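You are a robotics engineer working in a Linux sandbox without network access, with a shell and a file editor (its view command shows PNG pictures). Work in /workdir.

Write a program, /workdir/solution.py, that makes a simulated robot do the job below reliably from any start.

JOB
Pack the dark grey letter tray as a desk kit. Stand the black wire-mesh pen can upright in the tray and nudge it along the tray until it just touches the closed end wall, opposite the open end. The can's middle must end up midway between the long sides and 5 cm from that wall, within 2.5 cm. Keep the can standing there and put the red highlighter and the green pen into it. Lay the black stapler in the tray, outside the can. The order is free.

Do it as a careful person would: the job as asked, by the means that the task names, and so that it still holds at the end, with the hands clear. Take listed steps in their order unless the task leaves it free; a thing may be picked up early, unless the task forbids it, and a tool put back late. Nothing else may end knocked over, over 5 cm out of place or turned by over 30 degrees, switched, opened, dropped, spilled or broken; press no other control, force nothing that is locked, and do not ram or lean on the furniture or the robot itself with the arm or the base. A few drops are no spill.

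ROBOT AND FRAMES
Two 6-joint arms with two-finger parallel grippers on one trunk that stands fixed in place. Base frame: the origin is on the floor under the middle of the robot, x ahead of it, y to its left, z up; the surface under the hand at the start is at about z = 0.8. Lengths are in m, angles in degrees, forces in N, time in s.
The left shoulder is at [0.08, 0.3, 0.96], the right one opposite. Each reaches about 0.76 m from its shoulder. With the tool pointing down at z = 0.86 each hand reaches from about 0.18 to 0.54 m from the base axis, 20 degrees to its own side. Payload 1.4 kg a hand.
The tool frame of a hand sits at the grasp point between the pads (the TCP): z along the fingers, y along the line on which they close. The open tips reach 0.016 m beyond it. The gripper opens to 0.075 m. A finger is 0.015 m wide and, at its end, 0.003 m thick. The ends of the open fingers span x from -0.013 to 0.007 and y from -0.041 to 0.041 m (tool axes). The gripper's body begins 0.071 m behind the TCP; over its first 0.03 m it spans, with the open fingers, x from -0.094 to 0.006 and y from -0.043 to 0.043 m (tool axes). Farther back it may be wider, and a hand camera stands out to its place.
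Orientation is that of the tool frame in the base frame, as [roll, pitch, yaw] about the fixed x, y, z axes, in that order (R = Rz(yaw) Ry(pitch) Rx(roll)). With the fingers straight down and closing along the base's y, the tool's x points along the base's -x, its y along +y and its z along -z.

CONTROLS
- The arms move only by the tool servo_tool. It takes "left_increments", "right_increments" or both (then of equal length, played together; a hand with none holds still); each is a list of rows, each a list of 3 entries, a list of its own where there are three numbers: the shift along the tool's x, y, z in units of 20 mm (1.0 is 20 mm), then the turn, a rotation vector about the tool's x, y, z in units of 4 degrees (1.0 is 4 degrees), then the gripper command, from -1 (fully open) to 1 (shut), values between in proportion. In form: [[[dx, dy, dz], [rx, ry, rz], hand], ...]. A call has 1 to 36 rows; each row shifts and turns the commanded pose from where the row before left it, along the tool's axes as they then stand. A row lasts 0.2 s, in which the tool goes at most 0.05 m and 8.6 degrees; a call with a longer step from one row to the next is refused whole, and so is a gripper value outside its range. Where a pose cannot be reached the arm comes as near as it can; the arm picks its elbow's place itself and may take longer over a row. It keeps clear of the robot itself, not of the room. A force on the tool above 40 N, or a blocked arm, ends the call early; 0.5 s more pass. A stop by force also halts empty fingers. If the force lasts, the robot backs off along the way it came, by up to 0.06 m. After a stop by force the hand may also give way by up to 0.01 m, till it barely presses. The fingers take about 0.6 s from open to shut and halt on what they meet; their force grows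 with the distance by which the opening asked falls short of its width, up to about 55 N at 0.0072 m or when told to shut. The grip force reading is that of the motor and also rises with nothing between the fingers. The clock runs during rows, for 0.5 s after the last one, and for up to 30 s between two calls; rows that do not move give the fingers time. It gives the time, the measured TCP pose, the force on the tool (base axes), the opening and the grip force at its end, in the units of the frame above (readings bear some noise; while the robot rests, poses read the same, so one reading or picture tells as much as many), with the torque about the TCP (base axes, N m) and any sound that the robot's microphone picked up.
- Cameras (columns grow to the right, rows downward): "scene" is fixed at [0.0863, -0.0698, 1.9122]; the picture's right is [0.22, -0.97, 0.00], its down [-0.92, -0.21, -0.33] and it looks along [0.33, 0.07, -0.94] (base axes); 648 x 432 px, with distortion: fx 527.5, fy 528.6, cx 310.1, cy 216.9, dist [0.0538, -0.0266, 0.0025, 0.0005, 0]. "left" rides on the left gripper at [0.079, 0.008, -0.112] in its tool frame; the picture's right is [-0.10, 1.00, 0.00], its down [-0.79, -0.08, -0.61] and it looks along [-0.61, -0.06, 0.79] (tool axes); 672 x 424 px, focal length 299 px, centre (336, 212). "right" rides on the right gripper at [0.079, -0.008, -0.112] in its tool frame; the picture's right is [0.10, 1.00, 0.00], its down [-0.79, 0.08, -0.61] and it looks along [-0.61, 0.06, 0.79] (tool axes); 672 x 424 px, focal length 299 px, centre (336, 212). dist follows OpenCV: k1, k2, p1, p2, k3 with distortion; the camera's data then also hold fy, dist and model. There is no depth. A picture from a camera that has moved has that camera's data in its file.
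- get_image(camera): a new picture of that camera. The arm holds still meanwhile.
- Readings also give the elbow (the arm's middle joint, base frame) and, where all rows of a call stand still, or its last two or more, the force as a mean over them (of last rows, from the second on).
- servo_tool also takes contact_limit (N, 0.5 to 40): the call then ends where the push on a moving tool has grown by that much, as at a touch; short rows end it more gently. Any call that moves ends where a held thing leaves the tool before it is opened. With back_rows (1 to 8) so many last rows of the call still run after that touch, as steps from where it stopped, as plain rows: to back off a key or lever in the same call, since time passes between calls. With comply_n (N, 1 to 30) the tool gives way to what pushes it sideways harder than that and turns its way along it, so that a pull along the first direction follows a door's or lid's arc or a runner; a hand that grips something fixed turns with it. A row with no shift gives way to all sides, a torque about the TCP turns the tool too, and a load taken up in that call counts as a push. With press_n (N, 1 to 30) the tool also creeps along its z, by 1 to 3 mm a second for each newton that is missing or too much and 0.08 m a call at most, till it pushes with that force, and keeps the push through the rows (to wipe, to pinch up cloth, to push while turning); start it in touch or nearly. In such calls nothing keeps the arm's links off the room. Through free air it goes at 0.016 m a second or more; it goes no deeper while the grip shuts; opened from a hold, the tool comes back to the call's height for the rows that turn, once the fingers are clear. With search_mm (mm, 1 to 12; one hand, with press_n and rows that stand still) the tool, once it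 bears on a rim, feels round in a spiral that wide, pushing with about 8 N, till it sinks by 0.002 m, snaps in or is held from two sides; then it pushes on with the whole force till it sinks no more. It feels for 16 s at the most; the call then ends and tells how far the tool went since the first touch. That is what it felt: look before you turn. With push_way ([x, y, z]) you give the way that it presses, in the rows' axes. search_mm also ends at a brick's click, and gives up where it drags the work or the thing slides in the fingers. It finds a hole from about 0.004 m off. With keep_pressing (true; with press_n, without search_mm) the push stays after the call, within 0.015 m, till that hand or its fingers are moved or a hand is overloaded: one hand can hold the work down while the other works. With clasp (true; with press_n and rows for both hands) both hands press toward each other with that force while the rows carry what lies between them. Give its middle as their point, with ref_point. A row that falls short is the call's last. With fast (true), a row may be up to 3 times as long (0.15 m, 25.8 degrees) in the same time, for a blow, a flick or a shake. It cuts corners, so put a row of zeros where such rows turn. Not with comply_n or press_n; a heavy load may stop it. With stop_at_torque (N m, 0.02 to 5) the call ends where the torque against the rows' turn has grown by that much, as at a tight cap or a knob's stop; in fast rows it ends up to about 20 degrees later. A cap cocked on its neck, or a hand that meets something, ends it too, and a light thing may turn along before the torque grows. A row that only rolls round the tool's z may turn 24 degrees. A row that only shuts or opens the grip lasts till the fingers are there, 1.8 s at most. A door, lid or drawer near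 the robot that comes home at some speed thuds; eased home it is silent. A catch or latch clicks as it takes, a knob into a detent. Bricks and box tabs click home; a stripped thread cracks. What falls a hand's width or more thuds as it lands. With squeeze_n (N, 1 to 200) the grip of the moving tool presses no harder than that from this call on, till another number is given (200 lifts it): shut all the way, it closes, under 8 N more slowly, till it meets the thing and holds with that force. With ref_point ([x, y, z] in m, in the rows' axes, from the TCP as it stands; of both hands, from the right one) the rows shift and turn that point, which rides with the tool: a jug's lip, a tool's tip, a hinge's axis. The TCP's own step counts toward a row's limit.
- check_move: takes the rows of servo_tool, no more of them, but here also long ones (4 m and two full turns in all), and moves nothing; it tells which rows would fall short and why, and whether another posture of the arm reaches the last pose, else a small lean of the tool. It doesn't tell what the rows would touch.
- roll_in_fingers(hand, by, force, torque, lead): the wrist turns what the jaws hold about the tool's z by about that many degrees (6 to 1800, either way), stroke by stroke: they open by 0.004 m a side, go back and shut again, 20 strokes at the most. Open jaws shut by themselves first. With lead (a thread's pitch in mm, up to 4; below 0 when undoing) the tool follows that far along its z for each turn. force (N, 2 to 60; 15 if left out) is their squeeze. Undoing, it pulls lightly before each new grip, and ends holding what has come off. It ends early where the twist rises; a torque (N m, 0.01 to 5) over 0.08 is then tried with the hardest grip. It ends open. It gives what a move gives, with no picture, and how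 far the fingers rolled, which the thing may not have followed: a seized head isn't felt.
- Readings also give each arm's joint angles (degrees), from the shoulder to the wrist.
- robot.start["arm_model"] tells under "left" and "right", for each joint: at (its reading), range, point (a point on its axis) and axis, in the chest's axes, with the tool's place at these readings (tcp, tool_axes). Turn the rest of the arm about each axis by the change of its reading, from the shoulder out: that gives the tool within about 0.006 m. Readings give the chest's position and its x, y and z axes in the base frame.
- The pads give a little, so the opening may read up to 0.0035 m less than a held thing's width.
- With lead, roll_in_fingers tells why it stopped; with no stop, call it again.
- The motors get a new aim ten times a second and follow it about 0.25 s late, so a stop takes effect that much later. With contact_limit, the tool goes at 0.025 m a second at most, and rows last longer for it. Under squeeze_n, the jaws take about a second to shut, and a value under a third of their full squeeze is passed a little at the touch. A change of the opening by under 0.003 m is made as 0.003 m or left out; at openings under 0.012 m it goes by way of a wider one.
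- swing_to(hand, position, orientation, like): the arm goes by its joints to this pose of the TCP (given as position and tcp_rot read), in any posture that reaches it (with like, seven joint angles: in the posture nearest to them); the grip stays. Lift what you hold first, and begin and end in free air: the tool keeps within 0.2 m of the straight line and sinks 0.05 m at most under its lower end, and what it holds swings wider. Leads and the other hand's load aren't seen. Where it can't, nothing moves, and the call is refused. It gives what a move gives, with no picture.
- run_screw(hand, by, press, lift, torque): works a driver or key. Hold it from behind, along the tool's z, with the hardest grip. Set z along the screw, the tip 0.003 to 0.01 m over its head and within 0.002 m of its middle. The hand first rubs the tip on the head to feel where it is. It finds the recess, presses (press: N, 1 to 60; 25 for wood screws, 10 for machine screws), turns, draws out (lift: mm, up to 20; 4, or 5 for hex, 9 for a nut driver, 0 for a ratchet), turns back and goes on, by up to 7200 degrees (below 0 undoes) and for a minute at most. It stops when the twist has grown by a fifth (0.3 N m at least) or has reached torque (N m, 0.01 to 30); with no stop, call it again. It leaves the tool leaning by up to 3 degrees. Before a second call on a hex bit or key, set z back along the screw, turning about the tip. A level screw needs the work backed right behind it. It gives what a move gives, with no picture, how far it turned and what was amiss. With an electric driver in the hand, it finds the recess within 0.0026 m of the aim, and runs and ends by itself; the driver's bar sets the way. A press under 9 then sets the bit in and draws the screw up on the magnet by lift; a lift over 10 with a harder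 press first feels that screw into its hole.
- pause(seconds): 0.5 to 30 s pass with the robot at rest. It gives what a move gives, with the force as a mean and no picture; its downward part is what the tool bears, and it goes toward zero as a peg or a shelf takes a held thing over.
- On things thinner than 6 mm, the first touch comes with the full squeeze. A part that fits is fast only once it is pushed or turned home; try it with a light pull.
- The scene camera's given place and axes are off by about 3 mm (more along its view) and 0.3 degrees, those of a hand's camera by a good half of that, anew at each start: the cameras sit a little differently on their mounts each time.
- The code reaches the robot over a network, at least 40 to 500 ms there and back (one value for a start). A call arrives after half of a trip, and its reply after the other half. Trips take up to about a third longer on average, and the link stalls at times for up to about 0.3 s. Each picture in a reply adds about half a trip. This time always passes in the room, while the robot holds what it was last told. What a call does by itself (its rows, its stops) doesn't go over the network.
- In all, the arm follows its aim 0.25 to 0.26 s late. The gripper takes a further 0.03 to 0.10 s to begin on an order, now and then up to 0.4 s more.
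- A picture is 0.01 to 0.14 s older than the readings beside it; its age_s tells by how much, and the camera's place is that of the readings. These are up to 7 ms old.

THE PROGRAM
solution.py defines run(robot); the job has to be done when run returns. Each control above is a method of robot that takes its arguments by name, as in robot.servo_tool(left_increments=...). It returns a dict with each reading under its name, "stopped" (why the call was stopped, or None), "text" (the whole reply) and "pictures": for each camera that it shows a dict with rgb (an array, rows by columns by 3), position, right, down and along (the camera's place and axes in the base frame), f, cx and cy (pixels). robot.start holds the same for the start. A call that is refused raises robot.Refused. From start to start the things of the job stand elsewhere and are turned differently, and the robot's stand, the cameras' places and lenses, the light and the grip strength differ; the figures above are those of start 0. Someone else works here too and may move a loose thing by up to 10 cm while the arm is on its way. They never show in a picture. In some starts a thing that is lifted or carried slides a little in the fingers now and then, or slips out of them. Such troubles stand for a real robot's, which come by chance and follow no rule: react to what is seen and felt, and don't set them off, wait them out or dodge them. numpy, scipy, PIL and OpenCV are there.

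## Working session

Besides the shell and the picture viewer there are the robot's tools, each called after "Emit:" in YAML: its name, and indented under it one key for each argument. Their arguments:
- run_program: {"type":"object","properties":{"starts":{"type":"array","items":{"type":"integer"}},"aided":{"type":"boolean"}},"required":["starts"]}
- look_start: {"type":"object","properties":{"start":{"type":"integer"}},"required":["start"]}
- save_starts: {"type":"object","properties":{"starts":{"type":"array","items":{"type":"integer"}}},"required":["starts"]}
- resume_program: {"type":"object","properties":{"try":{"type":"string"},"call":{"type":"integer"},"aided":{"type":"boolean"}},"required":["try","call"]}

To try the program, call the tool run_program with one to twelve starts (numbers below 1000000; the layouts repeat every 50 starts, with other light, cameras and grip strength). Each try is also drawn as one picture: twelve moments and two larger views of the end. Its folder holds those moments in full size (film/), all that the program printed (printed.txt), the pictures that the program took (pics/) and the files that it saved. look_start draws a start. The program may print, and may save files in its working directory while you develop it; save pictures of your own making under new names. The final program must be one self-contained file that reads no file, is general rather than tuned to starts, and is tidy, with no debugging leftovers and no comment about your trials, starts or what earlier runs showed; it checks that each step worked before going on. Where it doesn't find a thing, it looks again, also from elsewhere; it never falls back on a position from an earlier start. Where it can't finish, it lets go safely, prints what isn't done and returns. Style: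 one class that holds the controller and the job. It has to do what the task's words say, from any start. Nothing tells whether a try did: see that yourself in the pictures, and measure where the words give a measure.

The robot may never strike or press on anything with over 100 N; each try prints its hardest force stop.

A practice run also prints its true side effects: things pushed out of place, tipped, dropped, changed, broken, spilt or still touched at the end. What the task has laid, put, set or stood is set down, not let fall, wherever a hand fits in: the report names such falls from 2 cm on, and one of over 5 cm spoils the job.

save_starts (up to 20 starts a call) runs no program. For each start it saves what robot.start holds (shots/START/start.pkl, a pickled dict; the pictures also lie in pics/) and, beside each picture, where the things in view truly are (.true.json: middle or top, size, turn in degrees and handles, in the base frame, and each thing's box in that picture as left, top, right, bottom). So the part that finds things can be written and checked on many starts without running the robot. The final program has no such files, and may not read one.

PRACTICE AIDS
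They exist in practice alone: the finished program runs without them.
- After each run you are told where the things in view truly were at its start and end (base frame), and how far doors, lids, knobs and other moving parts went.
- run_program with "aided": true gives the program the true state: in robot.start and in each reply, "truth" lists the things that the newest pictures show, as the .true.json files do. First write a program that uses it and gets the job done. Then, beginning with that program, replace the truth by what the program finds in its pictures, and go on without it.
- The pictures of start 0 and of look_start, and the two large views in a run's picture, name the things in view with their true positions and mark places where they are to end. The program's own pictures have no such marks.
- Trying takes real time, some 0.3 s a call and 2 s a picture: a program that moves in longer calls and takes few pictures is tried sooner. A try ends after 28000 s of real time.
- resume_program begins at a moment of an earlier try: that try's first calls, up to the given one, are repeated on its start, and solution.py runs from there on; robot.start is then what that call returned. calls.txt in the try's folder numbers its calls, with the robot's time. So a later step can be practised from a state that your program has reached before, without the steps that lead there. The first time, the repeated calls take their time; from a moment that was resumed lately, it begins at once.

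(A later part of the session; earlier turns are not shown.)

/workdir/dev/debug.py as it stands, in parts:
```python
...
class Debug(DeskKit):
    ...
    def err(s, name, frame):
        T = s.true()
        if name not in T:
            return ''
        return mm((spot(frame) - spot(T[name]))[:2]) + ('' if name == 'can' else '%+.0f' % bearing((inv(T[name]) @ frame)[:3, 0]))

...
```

Emit:
run_program:
  starts: [2,4,6,9,18,25,32]
  aided: true

```text
start 2: the program ran to its end; ended at 1740 s after 714 calls; force stops 0; side effects: none; picture: runs/011_start2/film.png
truly, at the start (base frame, m): pen pot middle [0.679, -0.093, 0.849], turned 102.0 degrees; highlighter middle [0.475, -0.19, 0.808], turned 120.0 degrees; pen middle [0.425, 0.004, 0.805], turned 132.0 degrees; stapler middle [0.441, 0.319, 0.816], turned 131.0 degrees; stapler arm middle [0.44, 0.32, 0.841], turned to -0.0 degrees (shut 0.0, open 9.0); folded cleaning cloth middle [0.498, -0.378, 0.803], its own corners [[0.416, -0.301, 0.801], [0.416, -0.308, 0.803], [0.42, -0.308, 0.804], [0.427, -0.304, 0.805]], 27% lying open; sponge middle [0.67, -0.4, 0.816]; top letter tray middle [0.744, 0.197, 0.835], turned 63.0 degrees; keyboard middle [0.519, 0.66, 0.813], turned -88.0 degrees; tube rocker power switch middle [0.731, -0.555, 0.821], turned to -12.0 degrees (shut -12.0, open 12.0); tip cabinet top drawer middle [0.603, -0.578, 0.613], slid to 0.0 (shut 0.0, open 0.4); blood counter tube drawer middle [0.708, 0.61, 0.902], slid to 0.0 (shut 0.0, open 0.11)
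truly, at the end (base frame, m): pen pot middle [0.638, 0.251, 0.853], turned 144.0 degrees; letter tray top [0.746, 0.197, 0.804], turned 64.0 degrees; highlighter middle [0.64, 0.253, 0.869], turned 37.0 degrees; pen middle [0.457, 0.139, 0.804], turned 79.0 degrees; stapler middle [0.688, 0.162, 0.82], turned 18.0 degrees; folded cleaning cloth middle [0.498, -0.378, 0.803], its own corners [[0.416, -0.301, 0.801], [0.416, -0.308, 0.803], [0.42, -0.308, 0.804], [0.427, -0.304, 0.805]], 27% lying open; keyboard middle [0.519, 0.66, 0.813], turned -88.0 degrees
truly, parts that move: stapler arm turns from 0 (shut) to 9 (open) degrees: -0 at the start, -0 to -0 on the way, -0 at the end; tube rocker power switch turns from -12 (shut) to 12 (open) degrees: -12 at the start, -12 to -12 on the way, -12 at the end; tip cabinet top drawer slides from 0 (shut) to 400 (open) mm: 0 at the start, 0 to 0 on the way, 0 at the end; blood counter tube drawer slides from 0 (shut) to 110 (open) mm: 0 at the start, 0 to 0 on the way, 0 at the end; blood counter clean key slides from 0 (shut) to 2 (open) mm: -0 at the start, -0 to -0 on the way, -0 at the end; blood counter control key slides from 0 (shut) to 2 (open) mm: -0 at the start, -0 to -0 on the way, -0 at the end; blood counter count key slides from 0 (shut) to 2 (open) mm: -0 at the start, -0 to -0 on the way, -0 at the end; blood counter diluent feed arm turns from 0 (shut) to 90 (open) degrees: -0 at the start, -0 to -0 on the way, -0 at the end
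Trouble: the fingers met something on the way to the stapler
Trouble: the highlighter is not seen in the fingers
Trouble: the highlighter is not seen in the fingers
Trouble: the highlighter is not seen in the fingers
Trouble: the highlighter is not seen in the fingers
Trouble: the pen is not seen in the fingers
Trouble: the pen is not seen in the fingers
Trouble: the pen is not seen in the fingers
Trouble: the pen is not seen in the fingers
Trouble: the pen is not seen in the fingers
Trouble: the pen is not seen in the fingers
Trouble: the pen is not seen in the fingers
Trouble: the pen is not seen in the fingers
Not done: pen

start 4: the program ran to its end; ended at 582 s after 235 calls; force stops 0; side effects: stapler arm is still touched; picture: runs/011_start4/film.png
truly, at the start (base frame, m): pen pot middle [0.66, -0.238, 0.849], turned 161.0 degrees; letter tray top [0.757, 0.094, 0.804], turned 52.0 degrees; highlighter middle [0.434, -0.188, 0.808], turned 166.0 degrees; pen middle [0.416, 0.11, 0.805], turned 75.0 degrees; stapler middle [0.438, 0.259, 0.816], turned -158.0 degrees; stapler arm middle [0.437, 0.258, 0.841], turned to -0.0 degrees (shut 0.0, open 9.0); folded cleaning cloth middle [0.498, -0.428, 0.803], its own corners [[0.416, -0.351, 0.801], [0.416, -0.358, 0.803], [0.42, -0.358, 0.804], [0.427, -0.354, 0.805]], 27% lying open; sponge middle [0.67, -0.45, 0.816]; keyboard middle [0.514, 0.61, 0.813], turned -88.0 degrees; blood counter control key middle [0.688, 0.485, 1.025], slid to -0.0 (shut 0.0, open 0.002); blood counter tube drawer middle [0.708, 0.56, 0.902], slid to 0.0 (shut 0.0, open 0.11); top letter tray middle [0.757, 0.094, 0.835], turned 52.0 degrees
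truly, at the end (base frame, m): pen pot middle [0.664, 0.168, 0.853], turned 137.0 degrees; highlighter middle [0.434, -0.188, 0.808], turned 166.0 degrees; pen middle [0.416, 0.11, 0.805], turned 75.0 degrees; stapler middle [0.732, 0.057, 0.96], turned 163.0 degrees; stapler arm middle [0.724, 0.061, 0.984], turned to -0.0 degrees (shut 0.0, open 9.0); top letter tray middle [0.757, 0.094, 0.835], turned 52.0 degrees; blood counter lyse feed arm middle [0.901, 0.385, 0.958], turned to -0.0 degrees (shut 0.0, open 90.0); folded cleaning cloth middle [0.498, -0.428, 0.803], its own corners [[0.416, -0.351, 0.801], [0.416, -0.358, 0.803], [0.42, -0.358, 0.804], [0.427, -0.354, 0.805]], 27% lying open; counter's lyse bottle middle [0.885, 0.385, 0.884], turned -90.0 degrees; blood counter control key middle [0.688, 0.485, 1.025], slid to -0.0 (shut 0.0, open 0.002); counter's diluent bottle middle [0.987, 0.385, 0.884], turned -90.0 degrees
truly, parts that move: stapler arm turns from 0 (shut) to 9 (open) degrees: -0 at the start, -0 to -0 on the way, -0 at the end; blood counter control key slides from 0 (shut) to 2 (open) mm: -0 at the start, -0 to -0 on the way, -0 at the end; blood counter tube drawer slides from 0 (shut) to 110 (open) mm: 0 at the start, 0 to 0 on the way, 0 at the end; blood counter clean key slides from 0 (shut) to 2 (open) mm: -0 at the start, -0 to -0 on the way, -0 at the end; blood counter lyse feed arm turns from 0 (shut) to 90 (open) degrees: -0 at the start, -0 to -0 on the way, -0 at the end; blood counter diluent feed arm turns from 0 (shut) to 90 (open) degrees: -0 at the start, -0 to -0 on the way, -0 at the end; tube rocker cradle turns from -22 (shut) to 22 (open) degrees: 0 at the start, 0 to 0 on the way, 0 at the end; tube rocker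 power switch turns from -12 (shut) to 12 (open) degrees: -12 at the start, -12 to -12 on the way, -12 at the end
Trouble: the left arm was stopped: stopped in row 9 (left hand): the held thing left the tool; the commanded pose is now the measured one
Trouble: the right arm was stopped: stopped in row 8 (right hand): the held thing left the tool; the commanded pose is now the measured one
Trouble: the left hand does not see the stapler where it was
Trouble: found no way to set the stapler down
Trouble: found no way to set the stapler down
Trouble: found no way to set the stapler down
Trouble: found no way to set the stapler down
Trouble: found no way to set the stapler down
Trouble: found no way to set the stapler down
Trouble: found no way to set the stapler down
Trouble: found no way to set the stapler down
Trouble: found no way to set the stapler down
Trouble: found no way to set the stapler down
Trouble: found no way to set the stapler down
Trouble: found no way to set the stapler down
Trouble: found no way to set the stapler down
Trouble: found no way to set the stapler down
Trouble: found no way to set the stapler down
Trouble: found no way to set the stapler down
Trouble: found no way to set the stapler down
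Not done: stapler, highlighter, pen

start 6: the program ran to its end; ended at 1792 s after 697 calls; force stops 0; side effects: none; picture: runs/011_start6/film.png
truly, at the start (base frame, m): pen pot middle [0.789, -0.258, 0.849], turned 173.0 degrees; letter tray top [0.759, 0.06, 0.804], turned 52.0 degrees; highlighter middle [0.494, -0.221, 0.808], turned -180.0 degrees; pen middle [0.498, -0.069, 0.805], turned -68.0 degrees; stapler middle [0.443, 0.065, 0.816], turned -1.0 degrees; folded cleaning cloth middle [0.498, -0.428, 0.803], its own corners [[0.416, -0.351, 0.801], [0.416, -0.358, 0.803], [0.42, -0.358, 0.804], [0.427, -0.354, 0.805]], 27% lying open; stapler arm middle [0.444, 0.065, 0.841], turned to -0.0 degrees (shut 0.0, open 9.0); keyboard middle [0.555, 0.51, 0.813], turned -88.0 degrees; sponge middle [0.67, -0.45, 0.816]; blood counter tube drawer middle [0.708, 0.56, 0.902], slid to 0.0 (shut 0.0, open 0.11); top letter tray middle [0.759, 0.06, 0.835], turned 52.0 degrees
truly, at the end (base frame, m): pen pot middle [0.64, 0.161, 0.853], turned -150.0 degrees; letter tray top [0.733, 0.077, 0.804], turned 53.0 degrees; highlighter middle [0.471, 0.158, 0.808], turned -113.0 degrees; pen middle [0.456, -0.051, 0.805], turned -96.0 degrees; stapler middle [0.679, 0.09, 0.82], turned 47.0 degrees; folded cleaning cloth middle [0.498, -0.428, 0.803], its own corners [[0.416, -0.351, 0.801], [0.416, -0.358, 0.803], [0.42, -0.358, 0.804], [0.427, -0.354, 0.805]], 27% lying open; keyboard middle [0.555, 0.51, 0.813], turned -88.0 degrees
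truly, parts that move: stapler arm turns from 0 (shut) to 9 (open) degrees: -0 at the start, -0 to -0 on the way, -0 at the end; blood counter tube drawer slides from 0 (shut) to 110 (open) mm: 0 at the start, 0 to 0 on the way, 0 at the end; blood counter clean key slides from 0 (shut) to 2 (open) mm: -0 at the start, -0 to -0 on the way, -0 at the end; blood counter control key slides from 0 (shut) to 2 (open) mm: -0 at the start, -0 to -0 on the way, -0 at the end; blood counter lyse feed arm turns from 0 (shut) to 90 (open) degrees: -0 at the start, -0 to -0 on the way, -0 at the end; blood counter diluent feed arm turns from 0 (shut) to 90 (open) degrees: -0 at the start, -0 to -0 on the way, -0 at the end; tube rocker cradle turns from -22 (shut) to 22 (open) degrees: 0 at the start, 0 to 0 on the way, 0 at the end; tube rocker power switch turns from -12 (shut) to 12 (open) degrees: -12 at the start, -12 to -12 on the way, -12 at the end
Trouble: found no way to set the stapler down
Trouble: the left hand does not see the tray where it was
Trouble: the right hand does not see the stapler where it was
Trouble: found no way to set the stapler down
Trouble: found no way to set the stapler down
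Trouble: the right hand does not see the can where it was
Trouble: the left hand does not see the can where it was
Trouble: the left hand does not see the can where it was
Trouble: the highlighter is not seen in the fingers
Trouble: the highlighter is not seen in the fingers
Trouble: the highlighter is not seen in the fingers
Trouble: the highlighter is not seen in the fingers
Trouble: the highlighter is not seen in the fingers
Trouble: the highlighter is not seen in the fingers
Trouble: the highlighter is not seen in the fingers
Trouble: the pen is not seen in the fingers
Not done: highlighter, pen

start 9: the program ran to its end; ended at 765 s after 306 calls; force stops 0; side effects: none; picture: runs/011_start9/film.png
truly, at the start (base frame, m): pen pot middle [0.656, -0.186, 0.849], turned 136.0 degrees; letter tray top [0.809, 0.121, 0.804], turned 164.0 degrees; highlighter middle [0.557, -0.058, 0.808], turned -53.0 degrees; pen middle [0.543, 0.156, 0.805], turned -152.0 degrees; stapler middle [0.384, 0.358, 0.816], turned -131.0 degrees; stapler arm middle [0.383, 0.357, 0.841], turned to -0.0 degrees (shut 0.0, open 9.0); folded cleaning cloth middle [0.448, -0.378, 0.803], its own corners [[0.366, -0.301, 0.801], [0.366, -0.308, 0.803], [0.37, -0.308, 0.804], [0.377, -0.304, 0.805]], 27% lying open; sponge middle [0.62, -0.4, 0.816]; tube rocker power switch middle [0.681, -0.555, 0.821], turned to -12.0 degrees (shut -12.0, open 12.0); keyboard middle [0.54, 0.66, 0.813], turned -88.0 degrees; blood counter tube drawer middle [0.658, 0.61, 0.902], slid to 0.0 (shut 0.0, open 0.11); tube rocker middle [0.77, -0.45, 0.852], turned -90.0 degrees; tube rocker cradle middle [0.78, -0.45, 0.894], turned to 0.0 degrees (shut -22.0, open 22.0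)
truly, at the end (base frame, m): pen pot middle [0.784, 0.001, 0.853], turned 153.0 degrees; highlighter middle [0.786, -0.009, 0.864], turned 31.0 degrees; pen middle [0.769, -0.002, 0.871], turned -22.0 degrees; stapler middle [0.782, 0.102, 0.82], turned 164.0 degrees; folded cleaning cloth middle [0.448, -0.378, 0.803], its own corners [[0.366, -0.301, 0.801], [0.366, -0.308, 0.803], [0.37, -0.308, 0.804], [0.377, -0.304, 0.805]], 27% lying open; keyboard middle [0.54, 0.66, 0.813], turned -88.0 degrees
truly, parts that move: stapler arm turns from 0 (shut) to 9 (open) degrees: -0 at the start, -0 to -0 on the way, -0 at the end; tube rocker power switch turns from -12 (shut) to 12 (open) degrees: -12 at the start, -12 to -12 on the way, -12 at the end; blood counter tube drawer slides from 0 (shut) to 110 (open) mm: 0 at the start, 0 to 0 on the way, 0 at the end; tube rocker cradle turns from -22 (shut) to 22 (open) degrees: 0 at the start, 0 to 0 on the way, 0 at the end; blood counter control key slides from 0 (shut) to 2 (open) mm: -0 at the start, -0 to -0 on the way, -0 at the end; blood counter clean key slides from 0 (shut) to 2 (open) mm: -0 at the start, -0 to -0 on the way, -0 at the end; blood counter lyse feed arm turns from 0 (shut) to 90 (open) degrees: -0 at the start, -0 to -0 on the way, -0 at the end; blood counter diluent feed arm turns from 0 (shut) to 90 (open) degrees: -0 at the start, -0 to -0 on the way, -0 at the end
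Trouble: the left hand does not see the stapler where it was
Trouble: the left arm was stopped: stopped in row 6 (left hand): the held thing left the tool; the commanded pose is now the measured one
Trouble: the left arm was stopped: stopped in row 12 (left hand): the held thing left the tool; the commanded pose is now the measured one
Trouble: found no way to set the pen down
The desk kit is packed.

start 18: the program ran to its end; ended at 1253 s after 519 calls; force stops 0; side effects: none; picture: runs/011_start18/film.png
truly, at the start (base frame, m): pen pot middle [0.727, -0.173, 0.849], turned 56.0 degrees; letter tray top [0.64, 0.105, 0.804], turned -85.0 degrees; highlighter middle [0.481, -0.239, 0.808], turned -66.0 degrees; pen middle [0.422, -0.013, 0.805], turned -77.0 degrees; stapler middle [0.396, 0.21, 0.816], turned 90.0 degrees; stapler arm middle [0.396, 0.211, 0.841], turned to -0.0 degrees (shut 0.0, open 9.0); folded cleaning cloth middle [0.498, -0.428, 0.803], its own corners [[0.416, -0.351, 0.801], [0.416, -0.358, 0.803], [0.42, -0.358, 0.804], [0.427, -0.354, 0.805]], 27% lying open; sponge middle [0.67, -0.45, 0.816]; top letter tray middle [0.64, 0.105, 0.835], turned -85.0 degrees; keyboard middle [0.481, 0.61, 0.813], turned -88.0 degrees; blood counter tube drawer middle [0.708, 0.56, 0.902], slid to 0.0 (shut 0.0, open 0.11)
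truly, at the end (base frame, m): pen pot middle [0.764, 0.114, 0.853], turned 73.0 degrees; letter tray top [0.64, 0.105, 0.804], turned -85.0 degrees; highlighter middle [0.411, 0.229, 0.808], turned 80.0 degrees; pen middle [0.761, 0.094, 0.873], turned -124.0 degrees; stapler middle [0.579, 0.11, 0.82], turned 118.0 degrees; folded cleaning cloth middle [0.498, -0.428, 0.803], its own corners [[0.416, -0.351, 0.801], [0.416, -0.358, 0.803], [0.42, -0.358, 0.804], [0.427, -0.354, 0.805]], 27% lying open; keyboard middle [0.481, 0.61, 0.813], turned -88.0 degrees
truly, parts that move: stapler arm turns from 0 (shut) to 9 (open) degrees: -0 at the start, -0 to -0 on the way, -0 at the end; blood counter tube drawer slides from 0 (shut) to 110 (open) mm: 0 at the start, 0 to 0 on the way, 0 at the end; blood counter control key slides from 0 (shut) to 2 (open) mm: -0 at the start, -0 to -0 on the way, -0 at the end; blood counter clean key slides from 0 (shut) to 2 (open) mm: -0 at the start, -0 to -0 on the way, -0 at the end; blood counter lyse feed arm turns from 0 (shut) to 90 (open) degrees: -0 at the start, -0 to -0 on the way, -0 at the end; blood counter count key slides from 0 (shut) to 2 (open) mm: -0 at the start, -0 to -0 on the way, -0 at the end; tube rocker cradle turns from -22 (shut) to 22 (open) degrees: 0 at the start, 0 to 0 on the way, 0 at the end; blood counter diluent feed arm turns from 0 (shut) to 90 (open) degrees: -0 at the start, -0 to -0 on the way, -0 at the end
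Trouble: the highlighter is not seen in the fingers
Trouble: the highlighter is not seen in the fingers
Trouble: the highlighter is not seen in the fingers
Trouble: the highlighter is not seen in the fingers
Trouble: the highlighter is not seen in the fingers
Trouble: the highlighter is not seen in the fingers
Trouble: the highlighter is not seen in the fingers
Not done: highlighter

start 25: the program ran to its end; ended at 637 s after 264 calls; force stops 0; side effects: highlighter is still touched; picture: runs/011_start25/film.png
truly, at the start (base frame, m): pen pot middle [0.643, 0.021, 0.849], turned 82.0 degrees; letter tray top [0.664, 0.301, 0.804], turned 6.0 degrees; highlighter middle [0.486, 0.044, 0.808], turned -78.0 degrees; pen middle [0.412, 0.224, 0.805], turned -99.0 degrees; stapler middle [0.47, 0.414, 0.816], turned 90.0 degrees; stapler arm middle [0.47, 0.415, 0.841], turned to -0.0 degrees (shut 0.0, open 9.0); folded cleaning cloth middle [0.498, -0.378, 0.803], its own corners [[0.416, -0.301, 0.801], [0.416, -0.308, 0.803], [0.42, -0.308, 0.804], [0.427, -0.304, 0.805]], 27% lying open; top letter tray middle [0.664, 0.301, 0.835], turned 6.0 degrees; sponge middle [0.67, -0.4, 0.816]; tube rocker power switch middle [0.731, -0.555, 0.821], turned to -12.0 degrees (shut -12.0, open 12.0); tip cabinet top drawer middle [0.603, -0.578, 0.613], slid to 0.0 (shut 0.0, open 0.4); blood counter tube drawer middle [0.708, 0.61, 0.902], slid to 0.0 (shut 0.0, open 0.11)
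truly, at the end (base frame, m): pen pot middle [0.653, 0.425, 0.853], turned 102.0 degrees; letter tray top [0.664, 0.301, 0.804], turned 6.0 degrees; highlighter middle [0.647, 0.415, 0.951], turned -180.0 degrees; pen middle [0.412, 0.224, 0.805], turned -99.0 degrees; stapler middle [0.642, 0.307, 0.82], turned 7.0 degrees; blood counter control key middle [0.688, 0.535, 1.025], slid to -0.0 (shut 0.0, open 0.002); blood counter clean key middle [0.688, 0.535, 1.06], slid to -0.0 (shut 0.0, open 0.002); stapler arm middle [0.644, 0.308, 0.845], turned to -0.0 degrees (shut 0.0, open 9.0); blood counter count key middle [0.688, 0.6, 1.06], slid to -0.0 (shut 0.0, open 0.002); top letter tray middle [0.664, 0.301, 0.835], turned 6.0 degrees; blood counter tube drawer middle [0.708, 0.61, 0.902], slid to 0.0 (shut 0.0, open 0.11); blood counter lyse feed arm middle [0.901, 0.435, 0.958], turned to -0.0 degrees (shut 0.0, open 90.0); counter's lyse bottle middle [0.885, 0.435, 0.884], turned -90.0 degrees; counter's diluent bottle middle [0.987, 0.435, 0.884], turned -90.0 degrees; folded cleaning cloth middle [0.498, -0.378, 0.803], its own corners [[0.416, -0.301, 0.801], [0.416, -0.308, 0.803], [0.42, -0.308, 0.804], [0.427, -0.304, 0.805]], 27% lying open
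truly, parts that move: stapler arm turns from 0 (shut) to 9 (open) degrees: -0 at the start, -0 to -0 on the way, -0 at the end; tube rocker power switch turns from -12 (shut) to 12 (open) degrees: -12 at the start, -12 to -12 on the way, -12 at the end; tip cabinet top drawer slides from 0 (shut) to 400 (open) mm: 0 at the start, 0 to 0 on the way, 0 at the end; blood counter tube drawer slides from 0 (shut) to 110 (open) mm: 0 at the start, 0 to 0 on the way, 0 at the end; blood counter clean key slides from 0 (shut) to 2 (open) mm: -0 at the start, -0 to -0 on the way, -0 at the end; blood counter control key slides from 0 (shut) to 2 (open) mm: -0 at the start, -0 to -0 on the way, -0 at the end; blood counter count key slides from 0 (shut) to 2 (open) mm: -0 at the start, -0 to -0 on the way, -0 at the end; blood counter lyse feed arm turns from 0 (shut) to 90 (open) degrees: -0 at the start, -0 to -0 on the way, -0 at the end
Trouble: the left arm was stopped: stopped in row 6 (left hand): the held thing left the tool; the commanded pose is now the measured one
Trouble: the highlighter is not seen in the fingers
Trouble: the highlighter is not seen in the fingers
Trouble: found no way to set the highlighter down
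Trouble: found no way to set the highlighter down
Trouble: found no way to set the highlighter down
Trouble: found no way to set the highlighter down
Trouble: found no way to set the highlighter down
Trouble: found no way to set the highlighter down
Trouble: found no way to set the highlighter down
Trouble: found no way to set the highlighter down
Trouble: found no way to set the highlighter down
Trouble: found no way to set the highlighter down
Trouble: found no way to set the highlighter down
Trouble: found no way to set the highlighter down
Trouble: found no way to set the highlighter down
Trouble: found no way to set the highlighter down
Trouble: found no way to set the highlighter down
Trouble: found no way to set the highlighter down
Trouble: found no way to set the highlighter down
Not done: highlighter, pen

start 32: the program ran to its end; ended at 1571 s after 674 calls; force stops 0; side effects: none; picture: runs/011_start32/film.png
truly, at the start (base frame, m): pen pot middle [0.642, -0.11, 0.849], turned 152.0 degrees; letter tray top [0.745, 0.171, 0.804], turned 101.0 degrees; highlighter middle [0.386, -0.055, 0.808], turned -39.0 degrees; pen middle [0.501, 0.113, 0.805], turned -99.0 degrees; stapler middle [0.407, 0.259, 0.816], turned -52.0 degrees; stapler arm middle [0.408, 0.258, 0.841], turned to -0.0 degrees (shut 0.0, open 9.0); folded cleaning cloth middle [0.448, -0.328, 0.803], its own corners [[0.366, -0.251, 0.801], [0.366, -0.258, 0.803], [0.37, -0.258, 0.804], [0.377, -0.254, 0.805]], 27% lying open; sponge middle [0.62, -0.35, 0.816]; top letter tray middle [0.745, 0.171, 0.835], turned 101.0 degrees; tube rocker middle [0.77, -0.4, 0.852], turned -90.0 degrees; tube rocker cradle middle [0.78, -0.4, 0.894], turned to 0.0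 degrees (shut -22.0, open 22.0); blood counter tube drawer middle [0.658, 0.66, 0.902], slid to 0.0 (shut 0.0, open 0.11); keyboard middle [0.557, 0.71, 0.813], turned -88.0 degrees
truly, at the end (base frame, m): pen pot middle [0.625, 0.145, 0.853], turned 173.0 degrees; letter tray top [0.746, 0.171, 0.804], turned 101.0 degrees; highlighter middle [0.422, 0.112, 0.808], turned -115.0 degrees; pen middle [0.451, 0.029, 0.806], turned 63.0 degrees; stapler middle [0.773, 0.206, 0.82], turned -2.0 degrees; folded cleaning cloth middle [0.448, -0.328, 0.803], its own corners [[0.366, -0.251, 0.801], [0.366, -0.258, 0.803], [0.37, -0.258, 0.804], [0.377, -0.254, 0.805]], 27% lying open
truly, parts that move: stapler arm turns from 0 (shut) to 9 (open) degrees: -0 at the start, -0 to -0 on the way, -0 at the end; tube rocker cradle turns from -22 (shut) to 22 (open) degrees: 0 at the start, 0 to 0 on the way, 0 at the end; blood counter tube drawer slides from 0 (shut) to 110 (open) mm: 0 at the start, 0 to 0 on the way, 0 at the end; blood counter clean key slides from 0 (shut) to 2 (open) mm: -0 at the start, -0 to -0 on the way, -0 at the end; blood counter control key slides from 0 (shut) to 2 (open) mm: -0 at the start, -0 to -0 on the way, -0 at the end; blood counter lyse feed arm turns from 0 (shut) to 90 (open) degrees: -0 at the start, -0 to -0 on the way, -0 at the end; blood counter count key slides from 0 (shut) to 2 (open) mm: -0 at the start, -0 to -0 on the way, -0 at the end; tube rocker power switch turns from -12 (shut) to 12 (open) degrees: -12 at the start, -12 to -12 on the way, -12 at the end
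Trouble: the highlighter is not seen in the fingers
Trouble: the highlighter is not seen in the fingers
Trouble: the right hand does not see the highlighter where it was
Trouble: the highlighter is not seen in the fingers
Trouble: the left arm was stopped: stopped in row 11 (left hand): the held thing left the tool; the commanded pose is now the measured one
Trouble: the highlighter is not seen in the fingers
Trouble: the highlighter is not seen in the fingers
Trouble: the highlighter is not seen in the fingers
Trouble: the pen is not seen in the fingers
Trouble: the pen is not seen in the fingers
Trouble: the pen is not seen in the fingers
Trouble: the left arm was stopped: stopped in row 6 (left hand): the held thing left the tool; the commanded pose is now the measured one
Trouble: the pen is not seen in the fingers
Trouble: the pen is not seen in the fingers
Trouble: the pen is not seen in the fingers
Trouble: the pen is not seen in the fingers
Not done: highlighter, pen
```

```bash
cd /workdir && cat > dev/lg.sh <<'EOF'
#!/bin/sh
# brief log: lg.sh run_start [from] [to]
grep -v '^    #' /workdir/runs/$1/log.txt | grep -v '^  sight\|released' | sed "s/\['.*'\]//; s/PRINT Trouble: //; s/time:.*//; s/was stopped: stopped in/STOP/; s/the held thing left the tool.*/slip/; s/before held-err.*after//; s/held-err//" | uniq | sed -n "${2:-1},${3:-999}p" | cut -c1-190
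EOF
chmod +x dev/lg.sh; dev/lg.sh 011_start4 3; dev/lg.sh 011_start6 3 75
```

```text
PLAN can right 2.2 stand [540 -27 800]
  MOVED #33 pen pot [660 -238 849] by [-4 0 1] yaw 161.0 154.0 tilt 1
  load #35 can 0.68/0.6 change [2 1 -4] [ 1. -2.  0.]   [-0 -0 1] tilt 5/3
  load #41 can 0.84/0.6 change [-0 2 1] [ 2. -3.  1.]   [-6 3 0] tilt 4/2
  release can [546 -23 850] yaw 180.0 tilt 1 foot 0.8
SURVEY #50 tra 0.67/1.0[-2 -3]+0 | can 0.50/1.0[1 -2] | sta 0.84/1.0[-0 -4]-0 | hig 0.69/1.0[-0 -1]-0 | pen 0.76/1.0[-1 -4]-0 [] can in tray [95 217 1] true [94 221 0]
PLAN can left 0.5 stand None
  MOVED #62 pen pot [547 -22 849] by [-3 2 0] yaw 180.0 -172.0 tilt 0
  STOP #63 withdraw<pick 
the left arm STOP row 9 (left hand): slip
SURVEY #66 tra 0.67/1.0[-2 -3]+0 | can 0.47/1.0[0 -2] FALLEN -97 | sta 0.84/1.0[-0 -4]-0 | hig 0.70/1.0[-0 -1]-0 | pen 0.76/1.0[-1 -3]-0 [] can in tray [77 272 41] true [50 317 -10]
PLAN can right 4.3 stand None
  MOVED #77 pen pot [523 -125 840] by [4 0 -1] yaw 173.0 173.0 tilt 90
  MOVED #78 pen pot [527 -125 839] by [3 3 1] yaw 173.0 172.0 tilt 89
  STOP #79 withdraw<pick 
the right arm STOP row 8 (right hand): slip
SURVEY #82 tra 0.67/1.0[-2 -3]+0 | can 0.51/1.0[0 -1] | sta 0.84/1.0[-0 -4]-0 | hig 0.69/1.0[-0 -1]-0 | pen 0.76/1.0[-1 -4]-0 [] can in tray [-3 226 1] true [-4 229 0]
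PLAN can left 1.1 stand None
  MOVED #94 pen pot [619 -89 849] by [3 3 1] yaw 142.0 141.0 tilt 1
  load #96 can 0.44/0.5 change [-1 3 -2] [-2. -2. -1.]   [1 -6 3] tilt 3/1
  load #102 can 0.56/0.5 change [0 3 -0] [ 7. -2.  4.]   [1 2 -2] tilt 6/2
  load #108 can 0.65/0.5 change [2 -0 -7] [ 4. -3.  4.]   [-4 9 2] tilt 5/2
  load #114 can 0.57/0.5 change [-2 -1 4] [3. 1. 3.]   [-3 9 0] tilt 6/0
  release can [692 99 854] yaw 147.0 tilt 2 foot 0.804
SURVEY #129 tra 0.68/1.0[-2 -3]+0 | can^ 0.58/1.0[-6 2] | sta 0.84/1.0[-0 -4]-0 | hig 0.69/1.0[-0 -1]-0 | pen 0.76/1.0[-1 -4]-0  can in tray [59 34 5] true [54 35 4]
NUDGE from [59 34 5]
  MOVED #143 pen pot [692 100 853] by [-2 28 0] yaw 147.0 136.0 tilt 0
  MOVED #144 pen pot [690 128 853] by [2 10 0] yaw 136.0 127.0 tilt 0
  MOVED #145 pen pot [692 138 853] by [3 -1 0] yaw 127.0 130.0 tilt 0
  push left 1.6 w 0.045 [-21.  61.  46.  21. -11.  49.] [693 64 897]
SURVEY #152 tra 0.69/1.0[-2 -3]+0 | can^ 0.68/1.0[-1 -3] | sta 0.84/1.0[-0 -4]-0 | hig 0.69/1.0[-0 -1]-0 | pen 0.76/1.0[-1 -4]-0  can in tray [74 3 6] true [75 4 4]
NUDGE from [74 3 6]
  MOVED #166 pen pot [696 137 853] by [-3 1 0] yaw 130.0 131.0 tilt 0
  MOVED #167 pen pot [693 138 853] by [-17 16 0] yaw 131.0 133.0 tilt 0
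  MOVED #168 pen pot [676 154 853] by [-11 12 0] yaw 133.0 135.0 tilt 0
  MOVED #169 pen pot [665 166 853] by [2 1 0] yaw 135.0 137.0 tilt 0
  MOVED #170 pen pot [667 167 853] by [-3 1 0] yaw 137.0 137.0 tilt 0
  push left 2.3 w 0.056 [-17.  60.  51.  14.  -9.  43.] [709 102 894]
SURVEY #176 tra 0.70/1.0[-2 -3]+0 | can^ 0.74/0.8[-5 -2] | sta 0.85/1.0[-0 -4]-0 | hig 0.69/1.0[-0 -1]-0 | pen 0.76/1.0[-1 -4]-0  can in tray [121 -0 6] true [119 -1 4]
PLAN stapler left 8.2 stand [460 36 800]
  MOVED #183 stapler [438 259 816] by [6 33 0] yaw -158.0 -167.0 tilt 0
  MOVED #184 stapler [444 292 816] by [3 15 0] yaw -167.0 -174.0 tilt 0
the left hand does not see the stapler where it was
SURVEY #191 tra 0.71/1.0[-2 -3]+0 | can^ 0.65/0.8[-3 -4] | sta 0.87/1.0[-1 -5]+0 | hig 0.69/1.0[-0 -1]-0 | pen 0.76/1.0[-1 -4]-0  can in tray [120 -1 6] true [119 -1 4]
PLAN stapler left 6.7 stand None
  load #206 stapler 0.36/0.8 change [0 -0 -0] [-0.  0. -0.]   [1 -4 -2] tilt 3/3
  load #212 stapler 0.46/0.8 change [-8 0 6] [-6. 25. -3.]   [-3 -4 9] tilt 12/13
  load #218 stapler 0.56/0.8 change [7 1 -3] [ 5. 18.  0.]   [-13 3 3] tilt 29/14
found no way to set the stapler down
PRINT Not done: stapler, highlighter, pen
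PLAN can right 4.3 stand None
  MOVED #34 pen pot [789 -258 849] by [9 2 3] yaw 173.0 178.0 tilt 4
  load #36 can 0.68/0.4 change [0 1 6] [-10.  -1.  -2.]   [4 0 5] tilt 3/4
  load #42 can 0.70/0.4 change [1 -1 1] [-4.  0. -2.]   [11 0 5] tilt 4/6
  release can [683 74 855] yaw -150.0 tilt 3 foot 0.803
  MOVED #48 pen pot [683 74 855] by [2 1 -2] yaw -150.0 -145.0 tilt 0
SURVEY #56 tra 0.73/1.0[0 -1]+0 | can^ 0.71/0.9[2 -1] | sta 0.86/1.0[-1 0]-0 | hig 0.64/1.0[-3 -0]+0 | pen 0.78/1.0[-1 2]+0  can in tray [66 34 5] true [68 34 4]
NUDGE from [66 34 5]
  MOVED #69 pen pot [685 75 853] by [-4 6 0] yaw -145.0 -144.0 tilt 0
  MOVED #70 pen pot [681 81 853] by [-19 35 0] yaw -144.0 -139.0 tilt 0
  MOVED #71 pen pot [662 116 853] by [-6 18 1] yaw -139.0 -139.0 tilt 2
  MOVED #72 pen pot [656 134 854] by [2 0 -1] yaw -139.0 -139.0 tilt 0
  push left 1.7 w 0.035 [-26.  63.  51.   5.   5.  45.] [702 34 894]
SURVEY #79 tra 0.72/1.0[0 -1]+0 | can^ 0.69/0.8[1 -0] | sta 0.86/1.0[-1 0]+0 | hig 0.64/1.0[-3 -0]+0 | pen 0.78/1.0[-1 2]+0  can in tray [126 3 5] true [126 4 4]
PLAN stapler right 7.2 stand None
  load #93 stapler 0.62/0.6 change [0 0 0] [0. 0. 0.]   [0 2 0] tilt 3/3
found no way to set the stapler down
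  release stapler [444 69 816] yaw 0.0 tilt 1 foot 0.8
SURVEY #108 tra 0.72/1.0[0 -1]+0 | can^ 0.75/0.7[0 0] | sta 0.86/1.0[-1 1]-1 | hig 0.64/1.0[-3 -0]+0 | pen 0.77/1.0[-1 2]+1  can in tray [127 3 5] true [126 4 4]
PLAN stapler left 8.4 stand None
  load #122 stapler 0.47/0.5 change [0 0 0] [0. 0. 0.]   [-0 -1 1] tilt 3/3
the left hand does not see the tray where it was
  release stapler [607 -72 816] yaw -36.0 tilt 1 foot 0.8
SURVEY #140 tra - | tra^ 0.68/0.8[2 1]+0 | can^ 0.77/0.8[0 0] | sta 0.81/1.0[-2 1]+179 | hig 0.64/1.0[-3 -0]+0 | pen 0.77/1.0[-1 2]+1  can in tray [127 6 6] true [126 4 4]
PLAN stapler right 8.6 stand None
the right hand does not see the stapler where it was
SURVEY #155 tra - | tra^ 0.81/0.8[2 0]-0 | can^ 0.69/0.8[-0 1] | sta - | sta^ 0.71/0.9[4 -3]-1 | hig 0.64/1.0[-3 -0]+0 | pen 0.77/1.0[-1 2]+1  can in tray [129 5 6] true [126 4 4]
PLAN stapler right 9.1 stand None
  load #169 stapler 0.60/1.0 change [0 0 -0] [0. 0. 0.]   [2 -3 -11] tilt 0/2
found no way to set the stapler down
  release stapler [500 168 817] yaw 21.0 tilt 2 foot 0.8
SURVEY #185 tra - | tra^ 0.83/0.9[2 0]+0 | can^ 0.70/0.8[-0 1] | sta 0.89/1.0[-2 1]-0 | hig 0.64/1.0[-3 -0]+0 | pen 0.78/1.0[-1 2]+1  can in tray [129 5 7] true [126 4 4]
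PLAN stapler right 8.6 stand None
  load #199 stapler 0.87/0.6 change [0 0 -0] [0. 0. 0.]   [1 3 -0] tilt 4/4
found no way to set the stapler down
  release stapler [522 159 816] yaw 23.0 tilt 1 foot 0.8
SURVEY #220 tra 0.36/1.0[-54 40]+0 | can^ - | can^ 0.32/0.4[-150 -32] FALLEN -93 | sta 0.86/0.8[-2 1]-1 | hig 0.64/1.0[-3 -0]+0 | pen 0.78/1.0[-1 2]+1 [] can in tray [186 80 44] true [126 4 
PLAN can right 3.4 stand [569 -46 800]
the right hand does not see the can where it was
SURVEY #230 tra 0.36/1.0[-52 40]+0 | can 0.54/1.0[-2 0] | can^ 0.54/1.0[-2 2] | sta 0.86/0.8[-2 1]-1 | hig 0.64/1.0[-3 -0]+0 | pen 0.77/1.0[-1 2]+1 [] can in tray [63 4 5] true [126 4 4]
PLAN can left 0.4 stand None
  MOVED #242 pen pot [657 134 853] by [-4 0 3] yaw -139.0 -149.0 tilt 4
  MOVED #242 letter tray [759 60 804] by [-2 2 0] yaw 52.0 52.0 tilt None
  MOVED #243 letter tray [757 62 804] by [-2 1 0] yaw 52.0 52.0 tilt None
  load #244 can 0.67/0.6 change [0 1 -3] [ 5. -6.  4.]   [-2 3 2] tilt 7/6
  load #250 can 0.75/0.6 change [-2 1 2] [1. 1. 3.]   [-6 5 -0] tilt 18/17
  release can [678 131 857] yaw -132.0 tilt 6 foot 0.804
  MOVED #256 pen pot [678 131 857] by [0 -1 -4] yaw -132.0 -129.0 tilt 0
SURVEY #263 tra 0.37/1.0[-48 38]-0 | can^ 0.61/1.0[-9 5] | sta 0.86/0.8[-2 1]-1 | hig 0.64/1.0[-3 -0]+0 | pen 0.76/1.0[-1 2]+0  can in tray [51 -3 2] true [102 -5 4]
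NUDGE from [51 -3 2]
  MOVED #277 pen pot [677 131 853] by [-13 22 0] yaw -129.0 -140.0 tilt 0
  MOVED #277 letter tray [755 63 804] by [-1 2 0] yaw 52.0 52.0 tilt None
  MOVED #278 pen pot [664 153 853] by [3 6 0] yaw -140.0 -143.0 tilt 0
  MOVED #278 letter tray [754 65 804] by [-1 2 0] yaw 52.0 51.0 tilt None
  MOVED #279 pen pot [667 159 853] by [5 2 0] yaw -143.0 -141.0 tilt 0
  push left 1.6 w 0.056 [-22.  59.  51.  16.  15.  23.] [693 113 896]
SURVEY #290 tra 0.39/1.0[-44 35]+0 | can^ - | can^ 0.56/1.0[-57 18] | sta 0.82/0.8[-1 -1]-1 | hig 0.64/1.0[-3 -0]+0 | pen 0.77/1.0[-1 2]+1  can in tray [119 -2 5] true [122 -22 4]
NUDGE from [119 -2 5]
the left hand does not see the can where it was
SURVEY #305 tra 0.39/1.0[-41 33]-0 | can^ - | can^ 0.49/1.0[-49 19] | sta 0.83/0.8[-1 -1]-1 | hig 0.64/1.0[-3 -0]+0 | pen 0.77/1.0[-1 2]+0  can in tray [119 -8 5] true [122 -22 4]
NUDGE from [119 -8 5]
the left hand does not see the can where it was
SURVEY #315 tra 0.41/0.9[-31 25]+1 | can^ 0.60/1.0[-1 0] | sta 0.85/0.9[-2 1]-1 | hig 0.64/1.0[-3 -0]+0 | pen 0.77/1.0[-1 2]+0  can in tray [83 -23 7] true [122 -22 4]
NUDGE from [83 -23 7]
  MOVED #329 pen pot [672 161 853] by [-23 1 0] yaw -141.0 -146.0 tilt 0
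  MOVED #329 letter tray [753 67 804] by [-15 7 0] yaw 51.0 53.0 tilt None
  MOVED #330 pen pot [649 162 853] by [-10 1 1] yaw -146.0 -149.0 tilt 1
  MOVED #330 letter tray [738 74 804] by [-6 4 0] yaw 53.0 53.0 tilt None
  push left 1.9 w 0.060 [ -9.  60.  47.  22.  -7. -17.] [704 166 896]
SURVEY #338 tra 0.69/0.9[1 -1]+0 | can^ 0.68/0.8[-1 -1] | sta 0.83/0.8[-1 1]-1 | hig 0.64/1.0[-3 -0]+0 | pen 0.77/1.0[-1 2]+1  can in tray [125 -12 6] true [124 -12 4]
PLAN stapler right 5.5 stand None
  load #352 stapler 0.73/0.6 change [0 0 0] [0. 0. 0.]   [-3 3 -1] tilt 4/4
  load #358 stapler 0.53/0.8 change [0 0 0] [0. 0. 0.]   [-3 3 6] tilt 36/35
```

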